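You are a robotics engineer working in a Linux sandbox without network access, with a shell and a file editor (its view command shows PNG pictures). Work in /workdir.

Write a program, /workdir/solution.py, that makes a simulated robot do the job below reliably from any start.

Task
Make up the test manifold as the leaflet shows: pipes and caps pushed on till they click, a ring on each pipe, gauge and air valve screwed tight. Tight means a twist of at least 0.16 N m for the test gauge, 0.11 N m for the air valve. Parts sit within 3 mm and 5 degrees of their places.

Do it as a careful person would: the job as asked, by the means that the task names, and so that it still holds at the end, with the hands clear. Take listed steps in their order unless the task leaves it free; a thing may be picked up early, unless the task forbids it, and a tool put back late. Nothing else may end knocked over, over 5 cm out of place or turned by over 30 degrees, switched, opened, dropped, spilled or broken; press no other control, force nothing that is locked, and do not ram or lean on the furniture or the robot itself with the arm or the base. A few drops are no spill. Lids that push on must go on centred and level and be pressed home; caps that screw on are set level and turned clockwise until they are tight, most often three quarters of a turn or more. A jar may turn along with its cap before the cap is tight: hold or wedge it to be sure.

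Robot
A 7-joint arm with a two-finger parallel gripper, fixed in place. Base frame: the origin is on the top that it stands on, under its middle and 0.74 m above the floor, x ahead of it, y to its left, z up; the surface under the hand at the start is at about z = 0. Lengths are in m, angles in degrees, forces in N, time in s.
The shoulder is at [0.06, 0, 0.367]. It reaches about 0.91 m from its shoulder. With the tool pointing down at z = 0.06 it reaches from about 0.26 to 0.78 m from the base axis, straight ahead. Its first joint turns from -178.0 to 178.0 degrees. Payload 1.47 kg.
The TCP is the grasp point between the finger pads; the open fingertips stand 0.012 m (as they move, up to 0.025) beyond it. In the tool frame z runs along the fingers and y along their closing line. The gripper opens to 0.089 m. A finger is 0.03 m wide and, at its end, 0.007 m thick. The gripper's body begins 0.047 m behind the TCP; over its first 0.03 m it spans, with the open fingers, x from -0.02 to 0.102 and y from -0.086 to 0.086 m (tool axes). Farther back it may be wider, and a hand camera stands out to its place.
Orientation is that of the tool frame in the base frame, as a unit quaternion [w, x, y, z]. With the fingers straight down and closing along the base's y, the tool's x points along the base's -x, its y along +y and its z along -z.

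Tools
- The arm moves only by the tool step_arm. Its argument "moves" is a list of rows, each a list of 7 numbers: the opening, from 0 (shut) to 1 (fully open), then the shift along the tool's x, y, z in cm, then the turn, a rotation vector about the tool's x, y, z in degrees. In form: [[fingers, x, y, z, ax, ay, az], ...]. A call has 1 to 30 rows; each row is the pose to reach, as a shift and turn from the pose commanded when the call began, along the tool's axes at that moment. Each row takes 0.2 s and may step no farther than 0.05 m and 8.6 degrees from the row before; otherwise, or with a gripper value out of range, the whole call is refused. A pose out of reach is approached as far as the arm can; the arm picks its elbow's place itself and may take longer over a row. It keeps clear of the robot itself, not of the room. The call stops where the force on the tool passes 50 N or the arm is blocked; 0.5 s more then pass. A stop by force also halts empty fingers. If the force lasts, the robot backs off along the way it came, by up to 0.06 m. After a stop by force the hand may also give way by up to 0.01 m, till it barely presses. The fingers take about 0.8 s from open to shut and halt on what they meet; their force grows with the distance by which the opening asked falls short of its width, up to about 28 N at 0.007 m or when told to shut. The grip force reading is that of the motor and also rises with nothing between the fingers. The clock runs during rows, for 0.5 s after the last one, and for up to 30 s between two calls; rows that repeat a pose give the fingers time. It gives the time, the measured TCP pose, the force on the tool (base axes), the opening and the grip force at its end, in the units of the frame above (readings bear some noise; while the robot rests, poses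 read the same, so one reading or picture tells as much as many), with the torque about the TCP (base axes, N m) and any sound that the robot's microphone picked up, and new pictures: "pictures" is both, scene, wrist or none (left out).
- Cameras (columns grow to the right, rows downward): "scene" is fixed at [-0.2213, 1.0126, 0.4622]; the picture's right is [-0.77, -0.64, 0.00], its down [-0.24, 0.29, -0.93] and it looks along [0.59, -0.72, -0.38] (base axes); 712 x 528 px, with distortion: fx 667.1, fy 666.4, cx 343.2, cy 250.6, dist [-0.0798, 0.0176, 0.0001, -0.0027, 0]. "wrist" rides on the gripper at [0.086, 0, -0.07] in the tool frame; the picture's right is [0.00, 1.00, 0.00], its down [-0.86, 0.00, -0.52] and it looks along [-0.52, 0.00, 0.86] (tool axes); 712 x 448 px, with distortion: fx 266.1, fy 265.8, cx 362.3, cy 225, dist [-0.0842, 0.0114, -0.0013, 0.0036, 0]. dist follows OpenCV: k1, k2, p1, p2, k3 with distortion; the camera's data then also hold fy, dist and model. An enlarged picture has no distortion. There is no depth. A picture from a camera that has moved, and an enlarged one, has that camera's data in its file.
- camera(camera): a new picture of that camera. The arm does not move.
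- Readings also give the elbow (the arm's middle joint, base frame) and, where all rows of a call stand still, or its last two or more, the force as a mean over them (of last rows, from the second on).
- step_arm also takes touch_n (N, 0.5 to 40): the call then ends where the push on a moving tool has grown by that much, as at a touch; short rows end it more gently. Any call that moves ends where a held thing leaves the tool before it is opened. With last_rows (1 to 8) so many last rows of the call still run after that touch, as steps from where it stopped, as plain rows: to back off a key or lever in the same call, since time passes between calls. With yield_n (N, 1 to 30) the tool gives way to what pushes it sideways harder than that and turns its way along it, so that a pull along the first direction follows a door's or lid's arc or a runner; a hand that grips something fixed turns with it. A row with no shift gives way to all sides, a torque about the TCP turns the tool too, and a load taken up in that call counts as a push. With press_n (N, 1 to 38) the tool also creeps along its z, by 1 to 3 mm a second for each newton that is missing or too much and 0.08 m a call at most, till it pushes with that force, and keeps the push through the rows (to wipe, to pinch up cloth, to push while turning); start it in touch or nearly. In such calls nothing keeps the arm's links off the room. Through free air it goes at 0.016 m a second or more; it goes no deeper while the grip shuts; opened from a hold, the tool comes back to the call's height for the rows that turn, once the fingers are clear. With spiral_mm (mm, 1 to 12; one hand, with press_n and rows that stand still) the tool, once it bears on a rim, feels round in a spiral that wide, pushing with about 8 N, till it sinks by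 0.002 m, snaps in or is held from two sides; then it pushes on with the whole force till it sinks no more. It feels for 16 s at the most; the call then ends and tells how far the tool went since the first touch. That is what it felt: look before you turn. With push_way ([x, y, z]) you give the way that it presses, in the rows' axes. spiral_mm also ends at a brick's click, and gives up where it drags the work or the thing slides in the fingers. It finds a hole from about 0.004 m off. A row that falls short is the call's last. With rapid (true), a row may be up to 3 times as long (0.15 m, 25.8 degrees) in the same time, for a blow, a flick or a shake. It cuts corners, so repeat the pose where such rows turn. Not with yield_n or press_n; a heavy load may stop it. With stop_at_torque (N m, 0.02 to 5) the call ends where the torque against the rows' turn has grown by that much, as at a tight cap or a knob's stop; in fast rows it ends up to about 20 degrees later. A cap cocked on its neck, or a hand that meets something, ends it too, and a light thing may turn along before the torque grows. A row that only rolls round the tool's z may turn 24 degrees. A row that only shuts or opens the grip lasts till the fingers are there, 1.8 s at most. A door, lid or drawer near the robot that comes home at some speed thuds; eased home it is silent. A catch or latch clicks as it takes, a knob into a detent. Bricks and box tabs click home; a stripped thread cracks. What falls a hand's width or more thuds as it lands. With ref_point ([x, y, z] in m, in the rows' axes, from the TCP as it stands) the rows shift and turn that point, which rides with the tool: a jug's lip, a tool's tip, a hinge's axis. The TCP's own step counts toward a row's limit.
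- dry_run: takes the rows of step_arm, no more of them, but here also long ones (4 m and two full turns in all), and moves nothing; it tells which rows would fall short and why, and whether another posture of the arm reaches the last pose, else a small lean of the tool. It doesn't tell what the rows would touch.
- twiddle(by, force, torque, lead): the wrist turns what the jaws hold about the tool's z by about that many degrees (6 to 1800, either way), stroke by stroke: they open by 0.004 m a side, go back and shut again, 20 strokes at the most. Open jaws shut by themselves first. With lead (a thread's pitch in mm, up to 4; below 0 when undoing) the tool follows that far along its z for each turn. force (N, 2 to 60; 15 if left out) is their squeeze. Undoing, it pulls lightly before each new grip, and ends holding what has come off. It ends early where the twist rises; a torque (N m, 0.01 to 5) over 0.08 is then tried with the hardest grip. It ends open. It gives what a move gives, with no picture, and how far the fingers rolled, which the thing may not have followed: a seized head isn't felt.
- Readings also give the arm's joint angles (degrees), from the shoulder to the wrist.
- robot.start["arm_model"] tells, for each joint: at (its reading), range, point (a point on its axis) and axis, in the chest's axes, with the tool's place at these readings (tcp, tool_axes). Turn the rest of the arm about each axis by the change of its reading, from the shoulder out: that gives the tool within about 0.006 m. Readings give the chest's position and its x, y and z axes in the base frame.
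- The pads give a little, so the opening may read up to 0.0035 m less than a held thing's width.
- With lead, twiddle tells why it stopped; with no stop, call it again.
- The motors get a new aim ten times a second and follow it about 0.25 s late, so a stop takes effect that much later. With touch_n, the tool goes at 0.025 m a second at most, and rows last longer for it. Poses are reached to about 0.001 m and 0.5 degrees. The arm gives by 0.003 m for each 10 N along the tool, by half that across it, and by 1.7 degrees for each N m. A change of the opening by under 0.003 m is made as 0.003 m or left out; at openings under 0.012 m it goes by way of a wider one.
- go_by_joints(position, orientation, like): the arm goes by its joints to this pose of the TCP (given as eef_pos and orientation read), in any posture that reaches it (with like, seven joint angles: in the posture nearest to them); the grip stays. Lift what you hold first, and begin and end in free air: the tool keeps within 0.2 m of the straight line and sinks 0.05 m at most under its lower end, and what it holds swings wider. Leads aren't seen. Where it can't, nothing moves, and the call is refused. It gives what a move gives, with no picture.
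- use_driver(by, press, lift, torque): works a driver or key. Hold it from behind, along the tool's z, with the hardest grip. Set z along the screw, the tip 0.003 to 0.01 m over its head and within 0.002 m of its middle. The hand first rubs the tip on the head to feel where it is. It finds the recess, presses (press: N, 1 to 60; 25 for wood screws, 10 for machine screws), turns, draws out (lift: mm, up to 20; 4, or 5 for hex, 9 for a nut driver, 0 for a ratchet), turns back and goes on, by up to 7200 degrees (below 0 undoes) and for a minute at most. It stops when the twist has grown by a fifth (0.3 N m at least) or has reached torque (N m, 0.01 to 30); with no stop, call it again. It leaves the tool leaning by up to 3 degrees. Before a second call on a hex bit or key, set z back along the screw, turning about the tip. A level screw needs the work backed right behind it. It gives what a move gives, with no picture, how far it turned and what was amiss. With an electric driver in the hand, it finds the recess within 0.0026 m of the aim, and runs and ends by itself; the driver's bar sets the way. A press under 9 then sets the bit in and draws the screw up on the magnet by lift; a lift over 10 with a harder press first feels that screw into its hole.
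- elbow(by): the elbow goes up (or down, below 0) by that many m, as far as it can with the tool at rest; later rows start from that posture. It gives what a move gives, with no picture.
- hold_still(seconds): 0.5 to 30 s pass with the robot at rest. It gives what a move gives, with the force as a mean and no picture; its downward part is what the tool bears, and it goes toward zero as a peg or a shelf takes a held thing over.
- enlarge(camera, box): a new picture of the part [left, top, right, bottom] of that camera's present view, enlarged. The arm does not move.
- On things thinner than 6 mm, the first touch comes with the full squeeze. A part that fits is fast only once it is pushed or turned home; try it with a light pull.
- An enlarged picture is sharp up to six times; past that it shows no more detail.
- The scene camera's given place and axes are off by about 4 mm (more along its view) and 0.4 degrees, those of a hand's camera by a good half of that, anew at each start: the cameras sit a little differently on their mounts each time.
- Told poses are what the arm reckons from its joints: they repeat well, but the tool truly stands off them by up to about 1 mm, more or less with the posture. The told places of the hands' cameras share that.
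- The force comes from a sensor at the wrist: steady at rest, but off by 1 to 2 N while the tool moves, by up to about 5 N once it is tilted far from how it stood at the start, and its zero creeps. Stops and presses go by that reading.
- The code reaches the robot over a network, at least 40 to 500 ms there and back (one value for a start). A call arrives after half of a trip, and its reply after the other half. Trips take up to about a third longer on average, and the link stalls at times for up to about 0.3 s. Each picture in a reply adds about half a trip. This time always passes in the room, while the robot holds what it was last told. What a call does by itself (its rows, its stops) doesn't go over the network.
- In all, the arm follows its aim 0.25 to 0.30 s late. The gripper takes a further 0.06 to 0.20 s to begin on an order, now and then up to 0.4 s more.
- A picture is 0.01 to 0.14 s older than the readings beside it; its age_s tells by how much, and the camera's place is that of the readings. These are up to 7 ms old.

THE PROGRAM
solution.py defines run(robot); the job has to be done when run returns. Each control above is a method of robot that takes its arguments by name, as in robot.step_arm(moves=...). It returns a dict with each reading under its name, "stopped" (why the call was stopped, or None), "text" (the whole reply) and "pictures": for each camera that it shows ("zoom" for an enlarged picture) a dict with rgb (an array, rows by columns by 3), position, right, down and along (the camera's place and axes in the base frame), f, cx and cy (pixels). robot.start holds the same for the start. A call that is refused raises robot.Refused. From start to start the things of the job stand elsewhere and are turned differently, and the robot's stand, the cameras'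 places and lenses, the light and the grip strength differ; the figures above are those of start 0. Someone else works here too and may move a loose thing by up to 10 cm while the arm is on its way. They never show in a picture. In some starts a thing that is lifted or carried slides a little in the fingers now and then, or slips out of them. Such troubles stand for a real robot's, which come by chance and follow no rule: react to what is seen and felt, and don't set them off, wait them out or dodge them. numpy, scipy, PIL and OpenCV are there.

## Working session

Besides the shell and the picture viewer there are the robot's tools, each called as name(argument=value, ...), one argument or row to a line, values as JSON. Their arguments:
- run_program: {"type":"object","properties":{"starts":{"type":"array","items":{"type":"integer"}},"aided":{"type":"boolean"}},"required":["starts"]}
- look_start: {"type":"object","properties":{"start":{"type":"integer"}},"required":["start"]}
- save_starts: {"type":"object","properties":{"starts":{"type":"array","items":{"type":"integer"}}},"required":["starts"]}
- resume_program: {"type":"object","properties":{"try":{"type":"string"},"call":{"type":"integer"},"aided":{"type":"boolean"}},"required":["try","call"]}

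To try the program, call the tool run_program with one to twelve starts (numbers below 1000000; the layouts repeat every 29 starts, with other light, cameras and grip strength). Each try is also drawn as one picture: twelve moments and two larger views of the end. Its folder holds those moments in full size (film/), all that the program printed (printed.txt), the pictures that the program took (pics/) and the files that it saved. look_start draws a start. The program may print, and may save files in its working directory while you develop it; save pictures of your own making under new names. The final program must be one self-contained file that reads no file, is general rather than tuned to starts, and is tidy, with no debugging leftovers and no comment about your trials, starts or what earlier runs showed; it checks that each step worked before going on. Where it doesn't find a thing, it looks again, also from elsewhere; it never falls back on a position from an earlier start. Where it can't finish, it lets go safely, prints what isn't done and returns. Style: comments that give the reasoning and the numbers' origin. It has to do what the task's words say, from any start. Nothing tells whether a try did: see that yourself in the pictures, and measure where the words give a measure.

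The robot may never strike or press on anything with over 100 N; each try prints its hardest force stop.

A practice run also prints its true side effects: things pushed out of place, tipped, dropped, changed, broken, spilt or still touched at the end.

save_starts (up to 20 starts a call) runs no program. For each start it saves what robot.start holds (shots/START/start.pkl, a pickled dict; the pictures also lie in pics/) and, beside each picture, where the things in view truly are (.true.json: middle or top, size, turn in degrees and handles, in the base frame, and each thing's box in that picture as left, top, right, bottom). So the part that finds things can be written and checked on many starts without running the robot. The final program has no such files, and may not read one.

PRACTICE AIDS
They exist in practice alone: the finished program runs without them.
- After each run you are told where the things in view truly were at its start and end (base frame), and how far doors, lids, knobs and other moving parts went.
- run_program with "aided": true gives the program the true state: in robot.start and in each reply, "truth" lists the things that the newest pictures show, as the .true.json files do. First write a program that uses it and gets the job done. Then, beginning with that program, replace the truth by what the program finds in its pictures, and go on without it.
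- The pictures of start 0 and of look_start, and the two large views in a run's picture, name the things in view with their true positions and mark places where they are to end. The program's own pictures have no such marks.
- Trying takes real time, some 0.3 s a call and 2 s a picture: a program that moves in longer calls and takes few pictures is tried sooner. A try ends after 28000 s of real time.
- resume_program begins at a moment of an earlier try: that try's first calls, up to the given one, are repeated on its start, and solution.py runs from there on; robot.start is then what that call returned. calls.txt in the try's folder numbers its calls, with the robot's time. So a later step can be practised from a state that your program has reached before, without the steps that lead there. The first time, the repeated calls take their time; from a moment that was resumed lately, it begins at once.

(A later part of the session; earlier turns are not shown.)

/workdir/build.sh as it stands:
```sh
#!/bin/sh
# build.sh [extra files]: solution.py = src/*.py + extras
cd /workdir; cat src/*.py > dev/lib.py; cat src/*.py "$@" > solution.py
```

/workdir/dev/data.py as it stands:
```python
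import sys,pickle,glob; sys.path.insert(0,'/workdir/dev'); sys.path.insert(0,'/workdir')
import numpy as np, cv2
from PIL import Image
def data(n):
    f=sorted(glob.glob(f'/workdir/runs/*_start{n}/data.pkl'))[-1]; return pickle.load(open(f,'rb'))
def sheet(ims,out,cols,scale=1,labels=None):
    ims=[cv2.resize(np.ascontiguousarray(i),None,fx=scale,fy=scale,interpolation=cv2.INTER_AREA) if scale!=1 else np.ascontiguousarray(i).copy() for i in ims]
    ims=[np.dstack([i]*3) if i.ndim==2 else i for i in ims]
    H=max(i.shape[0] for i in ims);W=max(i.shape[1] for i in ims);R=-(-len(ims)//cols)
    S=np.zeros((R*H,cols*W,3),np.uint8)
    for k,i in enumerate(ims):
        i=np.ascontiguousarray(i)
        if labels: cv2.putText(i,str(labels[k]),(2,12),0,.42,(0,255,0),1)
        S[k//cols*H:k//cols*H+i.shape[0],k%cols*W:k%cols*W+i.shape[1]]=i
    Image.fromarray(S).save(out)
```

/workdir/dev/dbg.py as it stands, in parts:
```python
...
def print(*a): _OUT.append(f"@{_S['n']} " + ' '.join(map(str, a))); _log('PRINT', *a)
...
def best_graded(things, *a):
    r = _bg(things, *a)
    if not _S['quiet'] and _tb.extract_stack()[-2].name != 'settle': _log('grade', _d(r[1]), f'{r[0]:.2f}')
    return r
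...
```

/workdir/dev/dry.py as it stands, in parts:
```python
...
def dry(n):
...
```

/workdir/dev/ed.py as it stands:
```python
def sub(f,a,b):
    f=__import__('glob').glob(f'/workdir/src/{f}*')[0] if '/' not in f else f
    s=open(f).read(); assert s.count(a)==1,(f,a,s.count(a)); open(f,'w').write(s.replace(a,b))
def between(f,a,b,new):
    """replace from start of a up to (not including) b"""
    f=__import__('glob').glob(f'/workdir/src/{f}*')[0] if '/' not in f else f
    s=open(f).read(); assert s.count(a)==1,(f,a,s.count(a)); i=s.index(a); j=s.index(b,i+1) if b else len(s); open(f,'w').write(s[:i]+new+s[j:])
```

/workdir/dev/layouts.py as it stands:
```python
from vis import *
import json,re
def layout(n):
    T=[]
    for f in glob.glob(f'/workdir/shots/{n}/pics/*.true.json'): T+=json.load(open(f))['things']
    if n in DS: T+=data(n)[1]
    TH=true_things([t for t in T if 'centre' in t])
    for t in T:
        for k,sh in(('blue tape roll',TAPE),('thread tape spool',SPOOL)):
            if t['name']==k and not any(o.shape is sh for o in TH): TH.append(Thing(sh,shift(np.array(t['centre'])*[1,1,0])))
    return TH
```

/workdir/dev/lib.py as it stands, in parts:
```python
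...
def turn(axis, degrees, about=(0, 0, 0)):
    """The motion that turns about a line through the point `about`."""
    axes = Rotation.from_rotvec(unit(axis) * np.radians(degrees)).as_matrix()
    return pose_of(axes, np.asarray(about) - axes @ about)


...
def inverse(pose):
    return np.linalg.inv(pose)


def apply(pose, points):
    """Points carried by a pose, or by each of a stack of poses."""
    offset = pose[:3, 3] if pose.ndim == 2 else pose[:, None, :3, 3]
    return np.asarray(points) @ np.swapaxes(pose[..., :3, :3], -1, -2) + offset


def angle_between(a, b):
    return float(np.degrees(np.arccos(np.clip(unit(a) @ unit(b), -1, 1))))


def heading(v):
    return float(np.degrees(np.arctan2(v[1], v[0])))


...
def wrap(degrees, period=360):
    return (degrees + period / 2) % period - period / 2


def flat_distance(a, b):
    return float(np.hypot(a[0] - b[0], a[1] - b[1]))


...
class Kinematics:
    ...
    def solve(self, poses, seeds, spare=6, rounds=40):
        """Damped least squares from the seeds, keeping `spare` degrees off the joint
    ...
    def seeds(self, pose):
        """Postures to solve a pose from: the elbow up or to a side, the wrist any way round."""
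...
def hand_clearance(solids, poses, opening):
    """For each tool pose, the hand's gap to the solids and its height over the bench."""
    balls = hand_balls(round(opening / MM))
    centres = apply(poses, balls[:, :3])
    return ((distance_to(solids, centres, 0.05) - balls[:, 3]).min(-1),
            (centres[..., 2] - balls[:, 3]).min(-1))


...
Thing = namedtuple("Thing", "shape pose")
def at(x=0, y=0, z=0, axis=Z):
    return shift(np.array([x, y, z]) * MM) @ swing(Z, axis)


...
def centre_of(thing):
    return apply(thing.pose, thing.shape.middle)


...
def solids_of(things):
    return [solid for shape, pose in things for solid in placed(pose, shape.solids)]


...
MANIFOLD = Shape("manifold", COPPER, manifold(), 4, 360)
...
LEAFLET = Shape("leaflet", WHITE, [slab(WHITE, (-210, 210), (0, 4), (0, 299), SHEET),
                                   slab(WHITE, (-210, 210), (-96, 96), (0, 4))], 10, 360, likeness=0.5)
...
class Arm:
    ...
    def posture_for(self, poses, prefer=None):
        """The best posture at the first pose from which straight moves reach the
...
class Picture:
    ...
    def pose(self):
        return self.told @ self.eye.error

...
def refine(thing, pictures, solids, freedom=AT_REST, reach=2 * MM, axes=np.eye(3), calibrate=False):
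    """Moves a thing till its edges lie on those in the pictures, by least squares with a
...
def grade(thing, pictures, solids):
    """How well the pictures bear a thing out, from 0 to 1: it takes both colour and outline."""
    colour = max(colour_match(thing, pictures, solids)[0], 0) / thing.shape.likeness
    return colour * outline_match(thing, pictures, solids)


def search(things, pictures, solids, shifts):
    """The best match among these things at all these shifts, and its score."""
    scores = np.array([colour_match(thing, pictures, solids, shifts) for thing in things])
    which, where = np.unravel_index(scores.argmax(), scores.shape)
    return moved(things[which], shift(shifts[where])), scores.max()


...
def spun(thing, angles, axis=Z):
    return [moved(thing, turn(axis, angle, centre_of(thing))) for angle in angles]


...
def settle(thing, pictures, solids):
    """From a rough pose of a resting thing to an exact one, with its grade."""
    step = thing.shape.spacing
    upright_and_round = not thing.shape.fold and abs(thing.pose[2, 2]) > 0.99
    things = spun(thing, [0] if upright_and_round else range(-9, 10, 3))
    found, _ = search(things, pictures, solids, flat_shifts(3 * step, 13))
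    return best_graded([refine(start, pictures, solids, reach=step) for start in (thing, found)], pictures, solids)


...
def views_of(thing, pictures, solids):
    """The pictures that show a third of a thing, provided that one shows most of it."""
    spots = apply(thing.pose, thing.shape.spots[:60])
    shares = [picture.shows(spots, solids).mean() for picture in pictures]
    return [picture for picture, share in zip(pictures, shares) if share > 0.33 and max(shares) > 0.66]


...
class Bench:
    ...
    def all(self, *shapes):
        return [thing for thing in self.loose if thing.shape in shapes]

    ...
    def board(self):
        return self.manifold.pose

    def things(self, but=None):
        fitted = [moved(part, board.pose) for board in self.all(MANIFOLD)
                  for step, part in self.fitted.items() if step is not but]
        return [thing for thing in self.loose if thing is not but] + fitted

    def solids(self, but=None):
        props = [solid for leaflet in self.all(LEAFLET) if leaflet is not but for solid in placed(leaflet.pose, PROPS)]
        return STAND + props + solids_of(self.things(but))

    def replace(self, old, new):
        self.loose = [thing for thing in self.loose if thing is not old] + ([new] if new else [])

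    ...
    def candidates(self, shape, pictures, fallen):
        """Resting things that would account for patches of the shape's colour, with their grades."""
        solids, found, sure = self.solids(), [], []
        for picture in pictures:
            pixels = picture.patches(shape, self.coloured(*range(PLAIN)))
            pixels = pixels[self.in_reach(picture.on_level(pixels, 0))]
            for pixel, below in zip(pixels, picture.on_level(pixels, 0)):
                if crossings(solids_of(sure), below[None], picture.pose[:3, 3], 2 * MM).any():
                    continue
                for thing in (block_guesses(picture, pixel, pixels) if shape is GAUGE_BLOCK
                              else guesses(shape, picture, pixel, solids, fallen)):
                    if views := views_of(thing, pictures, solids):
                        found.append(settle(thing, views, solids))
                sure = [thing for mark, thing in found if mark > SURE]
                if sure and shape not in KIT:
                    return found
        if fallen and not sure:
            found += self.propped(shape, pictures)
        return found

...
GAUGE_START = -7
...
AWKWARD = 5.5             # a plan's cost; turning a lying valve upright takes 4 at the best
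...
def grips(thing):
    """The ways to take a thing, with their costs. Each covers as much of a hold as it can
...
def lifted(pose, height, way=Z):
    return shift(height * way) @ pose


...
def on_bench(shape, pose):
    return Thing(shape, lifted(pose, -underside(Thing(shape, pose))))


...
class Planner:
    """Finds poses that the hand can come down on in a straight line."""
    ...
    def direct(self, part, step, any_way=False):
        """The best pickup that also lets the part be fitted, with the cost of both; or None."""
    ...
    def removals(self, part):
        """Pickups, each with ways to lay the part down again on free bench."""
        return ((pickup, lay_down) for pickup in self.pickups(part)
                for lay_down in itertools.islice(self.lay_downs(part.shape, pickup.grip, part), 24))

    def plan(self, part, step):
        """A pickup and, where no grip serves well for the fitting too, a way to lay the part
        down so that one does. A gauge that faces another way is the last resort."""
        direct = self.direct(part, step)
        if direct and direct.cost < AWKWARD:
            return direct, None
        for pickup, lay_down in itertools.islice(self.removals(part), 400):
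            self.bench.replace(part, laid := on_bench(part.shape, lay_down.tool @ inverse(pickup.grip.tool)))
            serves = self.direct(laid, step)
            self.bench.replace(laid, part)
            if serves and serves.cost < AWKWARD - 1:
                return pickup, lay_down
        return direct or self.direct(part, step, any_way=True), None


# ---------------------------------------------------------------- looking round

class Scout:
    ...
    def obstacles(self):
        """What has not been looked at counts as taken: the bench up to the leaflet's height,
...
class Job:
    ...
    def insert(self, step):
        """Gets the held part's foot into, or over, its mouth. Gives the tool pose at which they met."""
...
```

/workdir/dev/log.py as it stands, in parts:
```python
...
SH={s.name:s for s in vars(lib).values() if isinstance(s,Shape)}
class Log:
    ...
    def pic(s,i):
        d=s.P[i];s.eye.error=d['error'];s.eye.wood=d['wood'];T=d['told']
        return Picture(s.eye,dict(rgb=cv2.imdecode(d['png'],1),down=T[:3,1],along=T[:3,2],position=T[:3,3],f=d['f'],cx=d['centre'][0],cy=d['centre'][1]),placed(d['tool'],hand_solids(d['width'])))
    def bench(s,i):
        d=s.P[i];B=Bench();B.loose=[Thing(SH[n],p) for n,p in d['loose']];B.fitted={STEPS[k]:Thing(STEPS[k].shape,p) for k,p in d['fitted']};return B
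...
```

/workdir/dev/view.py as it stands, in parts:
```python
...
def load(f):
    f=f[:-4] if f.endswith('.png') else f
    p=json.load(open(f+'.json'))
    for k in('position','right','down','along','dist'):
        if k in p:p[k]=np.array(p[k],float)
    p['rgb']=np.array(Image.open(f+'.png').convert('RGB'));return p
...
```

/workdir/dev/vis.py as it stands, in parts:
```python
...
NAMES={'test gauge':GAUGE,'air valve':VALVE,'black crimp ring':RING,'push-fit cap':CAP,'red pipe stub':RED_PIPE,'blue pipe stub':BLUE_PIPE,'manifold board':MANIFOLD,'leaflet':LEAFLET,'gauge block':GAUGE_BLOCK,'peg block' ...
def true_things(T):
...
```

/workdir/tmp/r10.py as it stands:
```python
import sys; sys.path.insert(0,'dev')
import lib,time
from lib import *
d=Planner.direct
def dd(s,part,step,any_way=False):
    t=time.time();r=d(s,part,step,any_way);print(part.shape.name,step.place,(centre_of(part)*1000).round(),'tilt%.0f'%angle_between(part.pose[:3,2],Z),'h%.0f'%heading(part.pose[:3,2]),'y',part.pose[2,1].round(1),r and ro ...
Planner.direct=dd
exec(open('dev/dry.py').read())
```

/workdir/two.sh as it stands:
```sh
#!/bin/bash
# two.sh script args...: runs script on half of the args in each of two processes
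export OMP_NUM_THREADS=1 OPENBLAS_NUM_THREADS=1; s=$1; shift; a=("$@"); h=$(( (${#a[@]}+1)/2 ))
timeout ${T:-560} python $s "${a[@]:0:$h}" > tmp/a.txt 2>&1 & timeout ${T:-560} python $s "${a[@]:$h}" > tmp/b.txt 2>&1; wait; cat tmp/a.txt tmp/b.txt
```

```bash
cd /workdir && export OMP_NUM_THREADS=1 OPENBLAS_NUM_THREADS=1; sed 's/^Planner.direct=dd/Planner.direct=dd;lib.PROPS=[]/' tmp/r10.py > tmp/r11.py; cat > tmp/r12.py <<'EOF'
import sys; sys.path.insert(0,'dev')
import lib,time
from lib import *
def dd(s,part,step,any_way=False):
    print('board',s.bench.board[:3,3].round(3),heading(s.bench.board[:3,0]),'leaflet',(inverse(s.bench.board)@s.bench.all(LEAFLET)[0].pose)[:3,3].round(3))
    seat=s.bench.board@at(*step.place,step.release)@turn(Z,GAUGE_START);sol=[x for x in s.bench.solids()]
    for c,g in grips(part):
        lean=angle_between(g.tool[:3,2],-Z)
        if lean<77 and c<3.2:
            t=seat@g.tool;A=s.arm;q,good=A.kin.solve(np.broadcast_to(t,(len(A.kin.seeds(t)),4,4)),A.kin.seeds(t))
            print('%.1f lean%.0f'%(c,lean),t[:3,2].round(2),'cam z%.2f'%t[2,0],'gap %.0f'%(1000*hand_clearance(sol,t[None],.064)[0][0]),'ik',good.sum(),bool(A.posture_for([lifted(t,.033),lifted(t,-.005)])))
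    sys.exit()
Planner.direct=dd
exec(open('dev/dry.py').read())
EOF
timeout 60 python tmp/r11.py 27 2>&1 | cut -c1-100 | head -4 & timeout 100 python tmp/r12.py 27 | sort -u | head -30; wait; grep -h "^27" tmp/dry.txt
```

```text
0.6 lean75 [-0.96  0.12 -0.26] cam z-0.97 gap -29 ik 9 False
0.6 lean75 [-0.96  0.12 -0.26] cam z0.97 gap -29 ik 6 False
0.6 lean76 [-0.95  0.18 -0.25] cam z-0.93 gap -32 ik 9 False
0.6 lean76 [-0.95  0.18 -0.25] cam z0.93 gap -32 ik 6 False
0.6 lean76 [-0.97  0.05 -0.25] cam z-0.93 gap -28 ik 8 False
0.6 lean76 [-0.97  0.05 -0.25] cam z0.93 gap -28 ik 6 False
0.8 lean60 [-0.86  0.11 -0.5 ] cam z-0.87 gap -30 ik 9 False
0.8 lean60 [-0.86  0.11 -0.5 ] cam z0.87 gap -30 ik 9 False
0.8 lean61 [-0.84  0.23 -0.48] cam z-0.84 gap -34 ik 9 False
0.8 lean61 [-0.84  0.23 -0.48] cam z0.84 gap -34 ik 6 False
0.8 lean61 [-0.88 -0.02 -0.48] cam z-0.84 gap -29 ik 9 False
0.8 lean61 [-0.88 -0.02 -0.48] cam z0.84 gap -29 ik 6 False
0.8 lean64 [-0.83  0.35 -0.43] cam z-0.75 gap -36 ik 9 False
0.8 lean64 [-0.83  0.35 -0.43] cam z0.75 gap -36 ik 6 False
0.8 lean64 [-0.89 -0.14 -0.43] cam z-0.75 gap -33 ik 8 False
0.8 lean64 [-0.89 -0.14 -0.43] cam z0.75 gap -33 ik 6 False
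0.8 lean69 [-0.82  0.46 -0.35] cam z-0.61 gap -36 ik 9 False
0.8 lean69 [-0.82  0.46 -0.35] cam z0.61 gap -36 ik 9 False
0.8 lean69 [-0.9  -0.25 -0.35] cam z-0.61 gap -36 ik 0 False
0.8 lean69 [-0.9  -0.25 -0.35] cam z0.61 gap -36 ik 0 False
1.2 lean45 [-0.7   0.09 -0.71] cam z-0.71 gap -35 ik 9 False
1.2 lean45 [-0.7   0.09 -0.71] cam z0.71 gap -35 ik 9 False
1.2 lean47 [-0.68  0.27 -0.68] cam z-0.68 gap -32 ik 14 False
1.2 lean47 [-0.68  0.27 -0.68] cam z0.68 gap -32 ik 11 False
1.2 lean47 [-0.72 -0.1  -0.68] cam z-0.68 gap -32 ik 9 False
1.2 lean47 [-0.72 -0.1  -0.68] cam z0.68 gap -32 ik 6 False
1.2 lean52 [-0.66  0.44 -0.61] cam z-0.61 gap -30 ik 13 False
1.2 lean52 [-0.66  0.44 -0.61] cam z0.61 gap -30 ik 11 False
1.2 lean52 [-0.75 -0.26 -0.61] cam z-0.61 gap -33 ik 6 False
1.2 lean52 [-0.75 -0.26 -0.61] cam z0.61 gap -33 ik 7 False
test gauge (-65, 40) [515.  17.  12.] tilt90 h9 y 1.0 None 7s
test gauge (-65, 40) [119. 420.  12.] tilt90 h-90 y 1.0 None 10s
test gauge (-65, 40) [119. 420.  12.] tilt90 h-60 y 1.0 None 10s
test gauge (-65, 40) [119. 420.  12.] tilt90 h-30 y 1.0 None 9s
27 48s 108 joint moves 
```

```bash
cd /workdir; export OMP_NUM_THREADS=1 OPENBLAS_NUM_THREADS=1; timeout 100 python tmp/r12.py 27 | sort -u | grep "lean3\|board" | head -8; grep "> plan\|< plan\|> insert" runs/023_start56/trace.txt | head -5 | sed 's/  */ /g' | cut -c1-200; grep -m1 "= loose.*leaf" runs/023_start56/trace.txt | cut -c1-100; cat dev/layouts.py | grep -n -i "gauge" | cut -c1-220
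```

```text
1.7 lean30 [-0.5   0.06 -0.87] cam z-0.50 gap -11 ik 14 False
1.7 lean30 [-0.5   0.06 -0.87] cam z0.50 gap -11 ik 14 False
1.7 lean33 [-0.47  0.28 -0.84] cam z-0.48 gap -11 ik 14 False
1.7 lean33 [-0.47  0.28 -0.84] cam z0.48 gap -10 ik 12 False
1.7 lean33 [-0.52 -0.16 -0.84] cam z-0.48 gap -11 ik 9 False
1.7 lean33 [-0.52 -0.16 -0.84] cam z0.48 gap -11 ik 9 False
board [0.299 0.32  0.   ] -90.01877298998726 leaflet [0.021 0.288 0.002]
 42 88.8 > plan <test gauge [476.8 11.1 12. ] tilt90.0 yaw98.7> [test gauge (-65, 40)]
 42 88.8 < plan ((0.421 P[528.2 19. 24.3]z[-0. 0. -1.]x-171 G52 [ 0. 0. 1000.]) (0.104 P[130.7 426.6 24.3]z[-0. -0. -1.]x-150 G52 [ 0. 0. 1000.])) cpu61
 63 165.2 > plan <test gauge [ 86.2 400.8 12. ] tilt90.0 yaw120.0> [test gauge (-65, 40)]
 63 165.2 < plan ((4.435 P[136.6 436. 26.2]z[-0.43 -0.75 -0.5 ]x-120 G52 [ 0. 0. 1000.]) None) cpu6
 71 186.9 > insert [test gauge (-65, 40)]
  23   31.4  = loose mani[300 320] leaf[588 332] red [324 559] red [387 606] blue[327 609] blue[384 
```

```bash
cd /workdir && cat > tmp/r12.py <<'EOF'
import sys; sys.path.insert(0,'dev')
import lib,time
from lib import *
def dd(s,part,step,any_way=False):
    seat=s.bench.board@at(*step.place,step.release)@turn(Z,GAUGE_START)
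    g=min((g for c,g in grips(part)),key=lambda g:abs(angle_between(g.tool[:3,2],-Z)-45))
    for th in s.bench.things():
        gap=1000*hand_clearance(solids_of([th]),(seat@g.tool)[None],.064)[0][0]
        if gap<10: print(th.shape.name,round(gap),(inverse(s.bench.board)@th.pose).round(2)[:3].tolist())
    sys.exit()
Planner.direct=dd
exec(open('dev/dry.py').read())
EOF
export OMP_NUM_THREADS=1 OPENBLAS_NUM_THREADS=1; timeout 100 python tmp/r12.py 27; cut -c1-200 dev/layouts.py | head -14
```

```text
from vis import *
import json,re
def layout(n):
    T=[]
    for f in glob.glob(f'/workdir/shots/{n}/pics/*.true.json'): T+=json.load(open(f))['things']
    if n in DS: T+=data(n)[1]
    TH=true_things([t for t in T if 'centre' in t])
    for t in T:
        for k,sh in(('blue tape roll',TAPE),('thread tape spool',SPOOL)):
            if t['name']==k and not any(o.shape is sh for o in TH): TH.append(Thing(sh,shift(np.array(t['centre'])*[1,1,0])))
    return TH
```

```bash
cd /workdir && cat > tmp/r12.py <<'EOF'
import sys; sys.path.insert(0,'dev')
import lib,time
from lib import *
def dd(s,part,step,any_way=False):
    seat=s.bench.board@at(*step.place,step.release)@turn(Z,GAUGE_START);Bi=inverse(s.bench.board)
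    print('leaflet',(Bi@s.bench.all(LEAFLET)[0].pose).round(2)[:3].tolist())
    for want in (30,45):
        g=min((g for c,g in grips(part)),key=lambda g:abs(angle_between(g.tool[:3,2],-Z)-want));t=seat@g.tool
        print('tool',(Bi@t).round(3)[:3].tolist())
        for so in s.arm.obstacles():
            gap=1000*hand_clearance([so],t[None],.064)[0][0]
            if gap<10: print('  ',round(gap),(Bi@so.pose)[:3,3].round(3),so.half)
    sys.exit()
Planner.direct=dd
exec(open('dev/dry.py').read())
EOF
export OMP_NUM_THREADS=1 OPENBLAS_NUM_THREADS=1; timeout 100 python tmp/r12.py 27; grep -n -i "leaflet" dev/vis.py | cut -c1-250
```

```text
leaflet [[-1.0, -0.04, -0.0, 0.02], [0.04, -1.0, 0.0, 0.29], [-0.0, 0.0, 1.0, 0.0]]
tool [[0.106, 0.993, -0.061, -0.063], [0.86, -0.122, -0.496, 0.054], [-0.5, -0.0, -0.866, 0.125]]
   -11 [0.02  0.25  0.134] [0.21   0.053  0.1195]
tool [[0.086, 0.993, -0.086, -0.063], [0.702, -0.122, -0.702, 0.059], [-0.707, -0.0, -0.707, 0.119]]
   -37 [0.02  0.25  0.134] [0.21   0.053  0.1195]
5:NAMES={'test gauge':GAUGE,'air valve':VALVE,'black crimp ring':RING,'push-fit cap':CAP,'red pipe stub':RED_PIPE,'blue pipe stub':BLUE_PIPE,'manifold board':MANIFOLD,'leaflet':LEAFLET,'gauge block':GAUGE_BLOCK,'peg block':PEG_BLOCK}
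12:        if sh in(MANIFOLD,LEAFLET,GAUGE_BLOCK,PEG_BLOCK): P=shift(c*[1,1,0])@R
```

```bash
cd /workdir && PYTHONPATH=dev python - <<'EOF'
from ed import *
between('70','''        direct = self.direct(part, step)
        if direct and direct.cost < AWKWARD:''','','''        direct = self.direct(part, step)
        best, cost = (direct, None), direct.cost if direct else np.inf
        for pickup, lay_down in itertools.islice(self.removals(part), 100 * (cost > AWKWARD)):
            self.bench.replace(part, laid := on_bench(part.shape, lay_down.tool @ inverse(pickup.grip.tool)))
            then = self.direct(laid, step)
            self.bench.replace(laid, part)
            if then and then.cost + 1 < cost:
                best, cost = (pickup, lay_down), then.cost + 1
            if cost < AWKWARD:
                break
        return best if best[0] else (self.direct(part, step, any_way=True), None)


''')
sub('70','100 * (cost > AWKWARD))','100 if cost > AWKWARD else 0)')
sub('/workdir/dev/layouts.py','    return TH','''    Bd=next(t for t in TH if t.shape is MANIFOLD).pose
    return [Thing(LEAFLET,t.pose@turn(Z,180)) if t.shape is LEAFLET and t.pose[:3,0]@Bd[:3,0]<0 else t for t in TH]''')
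EOF
./build.sh dev/dbg.py dev/drop.py; T=500 ./two.sh dev/dry.py 27 1 9 14 19 24 | tail -8
```

```text
14 49s 103 joint moves
19 62s 99 joint moves
24 41s 96 joint moves
```

```bash
cd /workdir && export OMP_NUM_THREADS=1 OPENBLAS_NUM_THREADS=1; timeout 100 python tmp/r12.py 27 | head -3; grep -n "layout(\|LEAFLET" dev/dry.py | cut -c1-260; timeout 100 python tmp/r10.py 27 2>&1 | cut -c1-100 | head -12
```

```text
leaflet [[-1.0, -0.04, -0.0, 0.02], [0.04, -1.0, 0.0, 0.29], [-0.0, 0.0, 1.0, 0.0]]
tool [[0.106, 0.993, -0.061, -0.063], [0.86, -0.122, -0.496, 0.054], [-0.5, -0.0, -0.866, 0.125]]
   -11 [0.02  0.25  0.134] [0.21   0.053  0.1195]
30:    L=layout(n);b=[t for t in L if t.shape is MANIFOLD]
32:    if not any(t.shape is LEAFLET for t in L): L.append(Thing(LEAFLET,b[0].pose@at(0,283)))
test gauge (-65, 40) [515.  17.  12.] tilt90 h9 y 1.0 None 4s
test gauge (-65, 40) [119. 420.  12.] tilt90 h-90 y 1.0 None 8s
test gauge (-65, 40) [119. 420.  12.] tilt90 h-60 y 1.0 None 8s
test gauge (-65, 40) [119. 420.  12.] tilt90 h-30 y 1.0 None 7s
test gauge (-65, 40) [119. 420.  12.] tilt90 h-0 y 1.0 None 7s
test gauge (-65, 40) [119. 420.  12.] tilt90 h30 y 1.0 None 7s
test gauge (-65, 40) [119. 420.  12.] tilt90 h60 y 1.0 None 8s
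test gauge (-65, 40) [119. 420.  12.] tilt90 h90 y 1.0 None 9s
test gauge (-65, 40) [119. 420.  12.] tilt90 h120 y 1.0 None 8s
test gauge (-65, 40) [119. 420.  12.] tilt90 h150 y 1.0 None 8s
test gauge (-65, 40) [119. 420.  12.] tilt90 h180 y 1.0 None 8s
test gauge (-65, 40) [119. 420.  12.] tilt90 h-150 y 1.0 None 7s
```

```bash
cd /workdir && export OMP_NUM_THREADS=1 OPENBLAS_NUM_THREADS=1; sed -n 29,36p dev/dry.py | cut -c1-240; tail -12 dev/layouts.py | cut -c1-160; python - <<'EOF'
import sys; sys.path.insert(0,'/workdir/dev')
from log import *
for n in (48,52,56):
    B=Log(f'023_start{n}').bench(12);print(n,(inverse(B.board)@B.all(LEAFLET)[0].pose).round(2)[:2].tolist())
EOF
```

```text
            if len(L)>17: return L
    L=layout(n);b=[t for t in L if t.shape is MANIFOLD]
    if not b: return None
    if not any(t.shape is LEAFLET for t in L): L.append(Thing(LEAFLET,b[0].pose@at(0,283)))
    rng=np.random.default_rng(n)
    for sh,c in KIT.items():
        while sum(t.shape is sh for t in L)<c:
            R=turn(Z,rng.uniform(0,360))@sh.rests[0];P=b[0].pose@at(rng.uniform(-420,470),rng.uniform(-300,150))@shift(-apply(R,sh.corners)[:,2].min()*Z)@R
from vis import *
import json,re
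def layout(n):
    T=[]
    for f in glob.glob(f'/workdir/shots/{n}/pics/*.true.json'): T+=json.load(open(f))['things']
    if n in DS: T+=data(n)[1]
    TH=true_things([t for t in T if 'centre' in t])
    for t in T:
        for k,sh in(('blue tape roll',TAPE),('thread tape spool',SPOOL)):
            if t['name']==k and not any(o.shape is sh for o in TH): TH.append(Thing(sh,shift(np.array(t['centre'])*[1,1,0])))
    Bd=next(t for t in TH if t.shape is MANIFOLD).pose
    return [Thing(LEAFLET,t.pose@turn(Z,180)) if t.shape is LEAFLET and t.pose[:3,0]@Bd[:3,0]<0 else t for t in TH]
48 [[1.0, -0.03, 0.0, -0.01], [0.03, 1.0, 0.0, 0.28]]
52 [[1.0, -0.03, 0.0, -0.05], [0.03, 1.0, 0.0, 0.3]]
56 [[-1.0, -0.04, -0.0, 0.02], [0.04, -1.0, 0.0, 0.29]]
```

```bash
cd /workdir && export OMP_NUM_THREADS=1 OPENBLAS_NUM_THREADS=1; cat > tmp/r13.py <<'EOF'
import sys; sys.path.insert(0,'/workdir/dev')
from log import *
o=[]
for d in sorted(glob.glob('/workdir/runs/02[135]_*/log.pkl')+glob.glob('/workdir/runs/01[89]_*/log.pkl')):
    P=pickle.load(open(d,'rb'));e=next(p for p in P if len(p['loose'])>12);D=dict(e['loose']);s=d.split('/')[3].replace('_start','s')
    if 'leaflet' not in D: o.append(s+' none');continue
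    R=inverse(D['manifold'])@D['leaflet'];T=[t for p in P[:12] for t in p['truth'] or [] if t['name']=='leaflet']
    o.append(f"{s} {heading(R[:3,0]):.0f}d e{1000*flat_distance(T[0]['centre'],D['leaflet'][:3,3]) if T else -1:.0f}")
print(', '.join(o))
EOF
python tmp/r13.py; cut -c1-220 dev/det.py | head -30
```

```text
018s1 180d e1, 018s10 3d e3, 018s11 -179d e2, 018s12 -5d e6, 018s16 1d e4, 018s3 -0d e1, 018s5 2d e5, 018s9 -1d e9, 019s13 -1d e4, 019s14 2d e5, 019s15 6d e10, 019s17 1d e1, 019s19 2d e11, 019s20 0d e5, 021s13 -2d e4, 021s14 0d e9, 021s15 6d e10, 021s17 1d e10, 023s48 2d e1, 023s49 0d e4, 023s50 2d e5, 023s51 -1d e7, 023s52 2d e4, 023s53 -1d e8, 023s54 179d e2, 023s55 -0d e8, 023s56 178d e1, 023s57 -1d e2, 025s0 -1d e4, 025s1 1d e2, 025s2 4d e4, 025s4 178d e1
"""det.py run...: redo the survey detection and the close looks on logged pictures, compare with truth"""
from log import *
import time,re,collections
def truth(P):
    T=[]
    for p in P: T+=[t for t in p['truth'] or [] if 'centre' in t]
    return true_things(T)
for r in sys.argv[1:]:
    L=Log(r.replace('s','_start'));tr=open(L.dir+'/trace.txt').read()
    seg=tr[tr.index('> survey'):];seg=seg[:seg.index('> calibrate')];I=list(map(int,re.findall(r'\. pic (\d+)',seg)))
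    first=int(re.search(r'\. pic (\d+)',tr[tr.index('> complete'):])[1])
    pics=[L.pic(i) for i in I];L.pic(first);B=L.bench(first);B.loose=B.all(MANIFOLD);TH=truth(L.P[:first]);C=[];oc=B.candidates
    def cand(s,p,f): x=oc(s,p,f);C.extend(x);return x
    B.candidates=cand;t0=time.time();B.update(pics,TIERS[1:]);txt=[]
    near=lambda t,T:min([np.linalg.norm(t.pose[:3,3]-o.pose[:3,3]) for o in T if o.shape is t.shape]+[1])*1000
    for t in B.loose:
        sc=([m for m,x in C if x is t]+[1])[0];d=near(t,TH)
        if t.shape in(TAPE,SPOOL,PEG_BLOCK): d=0
        if sc<.5 and t.shape is not LEAFLET or d>(12 if t.shape is LEAFLET else 4): txt.append(f"{t.shape.name[:7]} {sc:.2f}"+(f" OFF{d:.0f}" if d>4 else ''))
    miss=[(o.shape.name,centre_of(o).round(2).tolist()) for o in TH if near(o,B.loose)>15]
    W=[(round(float(m),2),x.shape.name) for m,x in C if x.shape in KIT and min([flat_distance(centre_of(x),centre_of(o)) for o in TH if o.shape is x.shape]+[1])>.03]
    print(r,f'{time.time()-t0:.0f}s',len(B.loose),txt,'MISS',miss,'WRONG',sorted(W)[::-1][:3],flush=True)
```

```bash
cd /workdir && PYTHONPATH=dev python - <<'EOF'
from ed import *
sub('60','''                    if views := views_of(thing, pictures, solids):
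''','''                    # From above, the leaflet looks much the same both ways round; it faces the work.
                    if shape is LEAFLET and (centre_of(thing) - self.board[:3, 3]) @ thing.pose[:3, 1] < 0:
                        thing, = spun(thing, [180])
                    if views := views_of(thing, pictures, solids):
''')
sub('/workdir/dev/dry.py','            if len(L)>17: return L','''            Bd=[t.pose for t in L if t.shape is MANIFOLD]
            if len(L)>17: return [spun(t,[180])[0] if t.shape is LEAFLET and t.pose[:3,0]@Bd[0][:3,0]<0 else t for t in L]''')
EOF
./build.sh dev/dbg.py dev/drop.py
cat > tmp/r14.py <<'EOF'
import sys; sys.path.insert(0,'/workdir/dev')
from log import *
import re
for r in sys.argv[1:]:
    L=Log(r.replace('s','_start'));tr=open(L.dir+'/trace.txt').read()
    seg=tr[tr.index('> survey'):];seg=seg[:seg.index('> calibrate')];I=list(map(int,re.findall(r'\. pic (\d+)',seg)))
    first=int(re.search(r'\. pic (\d+)',tr[tr.index('> complete'):])[1])
    pics=[L.pic(i) for i in I];L.pic(first);B=L.bench(first);B.loose=B.all(MANIFOLD)
    m,t=max(B.candidates(LEAFLET,pics,False),key=lambda p:p[0]);T=[x for p in L.P[:12] for x in p['truth'] or [] if x['name']=='leaflet'][0]
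    tt=true_things([T])[0]
    print(r,'%.2f'%m,(apply(inverse(t.pose),T['centre'])[:2]*1000).round(),'%.1f'%wrap(heading(t.pose[:3,0])-heading(tt.pose[:3,0])),'true %.2f'%grade(tt,views_of(tt,pics,B.solids()),B.solids()),end=' | ',flush=True)
EOF
./two.sh tmp/r14.py 018s1 018s11 023s54 023s56 025s4 018s9 019s15 019s19 021s14 021s17 023s48 023s49 023s50 023s51 023s52 023s53 023s55 023s57 025s0 025s2
```

```text
018s1 0.83 [ 0. -1.] 0.8 true 0.98 | 018s11 0.80 [-1.  3.] -0.0 true 0.53 | 023s54 1.24 [-0.  2.] -0.0 true 0.82 | 023s56 0.84 [ 1. -2.] 1.1 true 1.04 | 025s4 0.76 [ 2. -4.] 1.4 true 0.89 | 018s9 0.86 [-0. -9.] 0.3 true 1.11 | 019s15 0.63 [11. -9.] -1.2 true 1.09 | 019s19 0.83 [ 7. -3.] -1.7 true 0.84 | 021s14 0.76 [ 1. -9.] -0.8 true 1.16 | 021s17 0.52 [  1. -10.] -0.2 true 0.67 | 023s48 1.13 [-1. -0.] -0.3 true 1.02 | 023s49 0.96 [ 2. -3.] 1.5 true 0.80 | 023s50 0.59 [90.  0.] 0.4 true 0.94 | 023s51 0.83 [ 2. -4.] 1.3 true 1.21 | 023s52 0.64 [-0. -4.] 0.5 true 0.55 | 023s53 0.59 [46. -2.] 1.3 true 0.93 | 023s55 0.96 [ 1. -8.] 0.7 true 1.16 | 023s57 1.11 [-1. -1.] 0.1 true 1.27 | 025s0 0.88 [ 2. -3.] 1.2 true 1.00 | 025s2 1.03 [ 2. -3.] 1.1 true 1.08 | 
```

```bash
cd /workdir && PYTHONPATH=dev python - <<'EOF'
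from ed import *
sub('55','''    return best_graded([refine(start, pictures, solids, reach=step) for start in (thing, found)], pictures, solids)
''','''    starts = [thing, found]
    if thing.shape is LEAFLET:      # its printed frames can pass for its edges
        starts += [Thing(LEAFLET, found.pose @ at(x, y)) for x in range(-90, 91, 30) for y in (-15, 0, 15)]
    return best_graded([refine(start, pictures, solids, reach=step) for start in starts], pictures, solids)
''')
EOF
./build.sh dev/dbg.py dev/drop.py; time ./two.sh tmp/r14.py 018s1 018s11 023s54 023s56 025s4 018s9 019s15 019s19 021s14 021s17 023s48 023s49 023s50 023s51 023s52 023s53 023s55 023s57 025s0 025s2
```

```text
018s1 0.84 [ 1. -2.] 1.2 true 0.98 | 018s11 0.80 [-1.  3.] -0.0 true 0.53 | 023s54 1.24 [-0.  2.] -0.0 true 0.82 | 023s56 1.18 [-0.  1.] -0.2 true 1.04 | 025s4 0.76 [ 2. -4.] 1.4 true 0.89 | 018s9 1.07 [-0.  0.] 0.1 true 1.11 | 019s15 1.04 [-1.  1.] -0.1 true 1.09 | 019s19 0.83 [ 7. -3.] -1.7 true 0.84 | 021s14 1.22 [ 0. -0.] -0.0 true 1.16 | 021s17 0.76 [1. 1.] -0.1 true 0.67 | 023s48 1.13 [-1. -0.] -0.3 true 1.02 | 023s49 1.14 [2. 2.] -0.2 true 0.80 | 023s50 0.92 [ 1. -8.] -0.1 true 0.94 | 023s51 1.20 [ 0. -0.] 0.1 true 1.21 | 023s52 0.68 [ 1. -2.] 1.6 true 0.55 | 023s53 0.86 [ 2. -3.] 1.1 true 0.93 | 023s55 1.11 [0. 1.] 0.3 true 1.16 | 023s57 1.11 [-1. -1.] 0.1 true 1.27 | 025s0 1.04 [1. 2.] -0.5 true 1.00 | 025s2 1.03 [ 2. -3.] 1.1 true 1.08 | 
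real	0m38.494s
user	1m6.667s
sys	0m1.046s
```

```bash
cd /workdir; cat > tmp/r15.py <<'EOF'
import sys; sys.path.insert(0,'/workdir/dev')
from log import *
import collections
N={**{k:v.name for k,v in NAMES.items()},'blue tape roll':'tape roll','thread tape spool':'spool'};other=collections.defaultdict(list);bad=[]
for d in sorted(sum((glob.glob(f'/workdir/runs/{r}_*/log.pkl') for r in sys.argv[1:]),[])):
    P=pickle.load(open(d,'rb'));i=next(i for i,p in enumerate(P) if len(p['loose'])>12);TH=[Thing(SH[n],p) for n,p in P[i]['loose']];s=d.split('/')[3].replace('_start','s')
    Bi=inverse(next(t.pose for t in TH if t.shape is MANIFOLD));seen=set()
    for t in (t for p in P[:i] for t in p['truth'] or []):
        c=t.get('centre',t.get('top'));k=(t['name'],*np.round(c,2))
        if k in seen: continue
        seen.add(k);b=(apply(Bi,c)*1000).round().astype(int).tolist()
        if t['name'] not in N: other[t['name']].append((s,b,t.get('size')));continue
        e=min([flat_distance(centre_of(o),c) for o in TH if o.shape.name==N[t['name']]]+[1])*1000
        if e>7 and t['name']!='leaflet': bad.append(f"{s} {N[t['name']]} {'missing' if e>50 else round(e)} {b[:2]}")
print(*bad,sep='; ')
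for k,v in other.items(): print(k,len(v),v[:2])
EOF
export OMP_NUM_THREADS=1; python tmp/r15.py 018 021 023 025
```

```text
018s1 test gauge 25 [22, 129]; 018s16 tape roll missing [-450, 291]; 018s5 red pipe missing [-297, 106]; 023s56 cap missing [300, -147]; 025s1 test gauge 25 [22, 129]
clean filter 1 [('018s3', [810, -280, 200], [0.28, 0.07, 0.28])]
```

```bash
cd /workdir && T=300 ./two.sh dev/dry.py 27 1 9 25 | tail -8; cp -r src tmp/src_026; tail -c 300 solution.py
```

```text
   cap: no cap is found that the hand can take 
   NOROUTE sees_board [[561.0, 121.0, 477.0], [-380.0, 269.0, 477.0]] gaps [44. 44.] [14.  6.  0. 86. -0. 85.  0.] [ 28. -54.  69.  81.  57. 109. -35.] 
   NOROUTE survey [[5.0, 319.0, 276.0], [-123.0, -6.0, 185.0]] gaps [32. 44.] [153. -30. -42. 146. -33.  67. -49.] [ 99. -12.  97. 148.  -2.  77. 163.]
1 62s 100 joint moves
9 78s 116 joint moves 
   slow route 10s 6 stops pick [-46. -16.  -0. 157.   0.  51.   0.] [-104.   37.   73.  150.  113.  -39. -169.] 
   slow route 20s 3 stops insert [-102.   33.   70.  149.  118.  -35. -173.] [-50.  -6.  -0. 143.   0.  43.  25.]
25 48s 99 joint moves
e_room(self, shape):
    try: return _mr(self, shape)
    except Setback as e:
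        k = shape, len(self.bench.fitted); _none[k] = _none.get(k, 0) + 1
        if _none[k] > 1: self.scout.sweeps = 1; _none[k] = 0; raise _Quit(e)
        raise
class _Quit(Exception): pass
Job.make_room = _make_room
```

run_program(
  starts=[6,8,10,11],
  aided=true,
)

```text
start 6: the program ran to its end; ended at 2471 s after 1340 calls; force stops 0; side effects: header stub1 on the floor; picture: runs/026_start6/film.png
truly, at the start (base frame, m): black crimp ring middle [0.294, 0.105, 0.004], turned -33.0 degrees; black crimp ring middle [0.375, 0.066, 0.004], turned 36.0 degrees; black crimp ring middle [0.446, 0.192, 0.004], turned -96.0 degrees; black crimp ring middle [0.467, 0.295, 0.004], turned 2.0 degrees; blue pipe stub middle [0.604, 0.221, 0.061], turned -151.0 degrees; blue pipe stub middle [0.589, 0.145, 0.061], turned -151.0 degrees; red pipe stub middle [0.56, 0.197, 0.061], turned -151.0 degrees; red pipe stub middle [0.633, 0.169, 0.061], turned -151.0 degrees; push-fit cap middle [0.198, -0.142, 0.014], turned -66.0 degrees; push-fit cap middle [0.42, -0.251, 0.014], turned -130.0 degrees; push-fit cap middle [0.455, -0.217, 0.014], turned 76.0 degrees; push-fit cap middle [0.267, -0.18, 0.014], turned 95.0 degrees; test gauge middle [0.208, -0.439, 0.012], turned 179.0 degrees; air valve middle [0.533, -0.18, 0.009], turned 165.0 degrees; peg block middle [0.597, 0.183, 0.017], turned -151.0 degrees; manifold board middle [0.438, -0.057, 0.041], turned -135.0 degrees
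truly, at the end (base frame, m): black crimp ring middle [0.344, 0.05, 0.004], turned -51.0 degrees; black crimp ring middle [0.424, -0.013, 0.086], turned 88.0 degrees; black crimp ring middle [0.47, 0.129, 0.004], turned -111.0 degrees; black crimp ring middle [0.449, -0.101, 0.086], turned -6.0 degrees; blue pipe stub middle [0.424, -0.013, 0.125], turned 45.0 degrees; red pipe stub middle [0.449, -0.101, 0.125], turned 46.0 degrees; red pipe stub middle [0.898, -0.14, 0.008], turned 114.0 degrees; push-fit cap middle [0.294, -0.177, 0.014], turned -115.0 degrees; push-fit cap middle [0.424, -0.013, 0.159], turned -100.0 degrees; push-fit cap middle [0.449, -0.101, 0.159], turned -58.0 degrees; push-fit cap middle [0.437, 0.255, 0.012], turned 180.0 degrees; test gauge middle [0.513, -0.037, 0.097], turned -133.0 degrees; air valve middle [0.487, 0.051, 0.083], turned -72.0 degrees; manifold board middle [0.438, -0.055, 0.041], turned -135.0 degrees; leaflet middle [0.659, -0.255, 0.133], turned -135.0 degrees; peg block middle [0.597, 0.183, 0.017], turned -151.0 degrees
@101 test gauge: D
@241 air valve: D
@504 air valve: the air valve does not go on
@665 red pipe: D
@771 red pipe: no red pipe is found that the hand can take
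@790 GAVE UP no red pipe is found that the hand can take
@807 blue pipe: D
@913 blue pipe: no blue pipe is found that the hand can take
@992 GAVE UP no blue pipe is found that the hand can take
@1009 ring: D
@1065 ring: D
@1125 cap: the fingers did not close on the cap
@1159 cap: D
@1236 cap: D
@1321 The manifold is made up.
calls 1321 pics 217 robot 2470s cpu 492s real 2486s

start 8: the program ran to its end; ended at 3980 s after 2360 calls; force stops 0; side effects: none; picture: runs/026_start8/film.png
truly, at the start (base frame, m): black crimp ring middle [0.748, 0.254, 0.004], turned 82.0 degrees; black crimp ring middle [0.48, 0.207, 0.004], turned 46.0 degrees; black crimp ring middle [0.544, -0.043, 0.004], turned 170.0 degrees; black crimp ring middle [0.593, 0.26, 0.004], turned -50.0 degrees; blue pipe stub middle [0.642, 0.222, 0.061], turned -143.0 degrees; blue pipe stub middle [0.639, 0.144, 0.061], turned -143.0 degrees; red pipe stub middle [0.602, 0.191, 0.061], turned -143.0 degrees; red pipe stub middle [0.678, 0.174, 0.061], turned -143.0 degrees; push-fit cap middle [0.312, 0.177, 0.014], turned 177.0 degrees; push-fit cap middle [0.253, -0.088, 0.014], turned 66.0 degrees; push-fit cap middle [0.455, -0.162, 0.014], turned 54.0 degrees; push-fit cap middle [0.177, -0.108, 0.014], turned -34.0 degrees; test gauge middle [0.147, -0.232, 0.012], turned -17.0 degrees; air valve middle [0.498, -0.122, 0.009], turned -27.0 degrees; manifold board middle [0.438, 0.014, 0.041], turned -135.0 degrees; leaflet middle [0.645, -0.195, 0.133], turned -136.0 degrees
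truly, at the end (base frame, m): black crimp ring middle [0.59, 0.121, 0.004], turned -153.0 degrees; black crimp ring middle [0.46, 0.113, 0.029], turned -139.0 degrees; black crimp ring middle [0.454, -0.036, 0.086], turned -36.0 degrees; black crimp ring middle [0.391, -0.101, 0.086], turned -82.0 degrees; blue pipe stub middle [0.365, -0.013, 0.125], turned 29.0 degrees; blue pipe stub middle [0.428, 0.051, 0.125], turned 42.0 degrees; red pipe stub middle [0.391, -0.101, 0.125], turned -164.0 degrees; red pipe stub middle [0.454, -0.037, 0.125], turned 46.0 degrees; push-fit cap middle [0.129, 0.044, 0.013], turned 125.0 degrees; push-fit cap middle [0.391, -0.101, 0.159], turned -50.0 degrees; push-fit cap middle [0.454, -0.037, 0.159], turned -80.0 degrees; push-fit cap middle [0.293, -0.156, 0.013], turned 82.0 degrees; test gauge middle [0.408, 0.291, 0.022], turned 0.0 degrees; air valve middle [0.49, 0.116, 0.083], turned 46.0 degrees; manifold board middle [0.442, 0.009, 0.041], turned -134.0 degrees; gauge block middle [0.29, -0.233, 0.01], turned -135.0 degrees
@55 test gauge: D
@308 test gauge: the test gauge does not go on
@464 test gauge: the test gauge does not go on
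@629 test gauge: the test gauge does not go on
@810 test gauge: the test gauge does not go on
@980 test gauge: the test gauge does not go on
@1148 test gauge: the test gauge does not go on
@1325 test gauge: the test gauge does not go on
@1363 GAVE UP the test gauge could not be fitted
@1378 air valve: D
@1541 red pipe: D
@1617 red pipe: D
@1695 blue pipe: D
@1768 blue pipe: D
@1874 ring: D
@1932 ring: D
@1990 ring: D
@2025 ring: no ring is found that the hand can take
@2047 GAVE UP no ring is found that the hand can take
@2053 ring: no ring is found that the hand can take
@2075 GAVE UP no ring is found that the hand can take
@2091 cap: D
@2168 cap: D
@2244 cap: D
@2272 cap: no cap is found that the hand can take
@2303 GAVE UP no cap is found that the hand can take
@2315 cap: no cap is found that the hand can take
@2346 GAVE UP no cap is found that the hand can take
@2346 The manifold is made up.
calls 2346 pics 333 robot 3980s cpu 741s real 4020s

start 10: the program ran to its end; ended at 2769 s after 1418 calls; force stops 0; side effects: none; picture: runs/026_start10/film.png
truly, at the start (base frame, m): black crimp ring middle [0.226, 0.462, 0.004], turned 74.0 degrees; black crimp ring middle [0.238, 0.395, 0.004], turned -143.0 degrees; black crimp ring middle [0.154, 0.391, 0.004], turned 42.0 degrees; black crimp ring middle [0.196, 0.625, 0.004], turned -5.0 degrees; blue pipe stub middle [0.376, 0.592, 0.061], turned -94.0 degrees; blue pipe stub middle [0.432, 0.538, 0.061], turned -94.0 degrees; red pipe stub middle [0.372, 0.542, 0.061], turned -94.0 degrees; red pipe stub middle [0.436, 0.588, 0.061], turned -94.0 degrees; push-fit cap middle [0.228, 0.214, 0.014], turned -132.0 degrees; push-fit cap middle [0.502, 0.227, 0.014], turned -172.0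 degrees; push-fit cap middle [0.24, 0.342, 0.014], turned -79.0 degrees; push-fit cap middle [0.18, 0.028, 0.014], turned 178.0 degrees; test gauge middle [0.304, 0.061, 0.012], turned -52.0 degrees; air valve middle [0.479, 0.299, 0.009], turned -170.0 degrees; leaflet middle [0.639, 0.325, 0.133], turned -88.0 degrees; manifold board middle [0.35, 0.32, 0.041], turned -90.0 degrees
truly, at the end (base frame, m): black crimp ring middle [0.388, 0.294, 0.086], turned -30.0 degrees; black crimp ring middle [0.308, 0.339, 0.086], turned 147.0 degrees; black crimp ring middle [0.253, 0.238, 0.004], turned 145.0 degrees; black crimp ring middle [0.388, 0.204, 0.086], turned -164.0 degrees; blue pipe stub middle [0.308, 0.249, 0.125], turned 60.0 degrees; blue pipe stub middle [0.308, 0.339, 0.125], turned 90.0 degrees; red pipe stub middle [0.388, 0.204, 0.125], turned -116.0 degrees; red pipe stub middle [0.388, 0.294, 0.125], turned 90.0 degrees; push-fit cap middle [0.388, 0.204, 0.159], turned 137.0 degrees; push-fit cap middle [0.157, 0.456, 0.014], turned -123.0 degrees; push-fit cap middle [0.388, 0.294, 0.159], turned -167.0 degrees; push-fit cap middle [0.308, 0.339, 0.159], turned -110.0 degrees; test gauge middle [0.388, 0.384, 0.097], turned -89.0 degrees; air valve middle [0.308, 0.429, 0.083], turned -134.0 degrees; manifold board middle [0.348, 0.319, 0.041], turned -90.0 degrees; peg block middle [0.404, 0.565, 0.017], turned -94.0 degrees
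@53 test gauge: D
@173 air valve: D
@312 red pipe: D
@402 red pipe: D
@481 blue pipe: D
@556 blue pipe: D
@634 ring: D
@694 ring: D
@755 ring: D
@989 ring: no ring is found that the hand can take
@1093 GAVE UP no ring is found that the hand can take
@1108 cap: D
@1195 cap: D
@1273 cap: D
@1368 cap: D
@1391 cap: no cap is found that the hand can take
@1413 GAVE UP no cap is found that the hand can take
@1413 The manifold is made up.
calls 1413 pics 276 robot 2769s cpu 3888s real 6284s

start 11: the simulator could not run this start; take another
```

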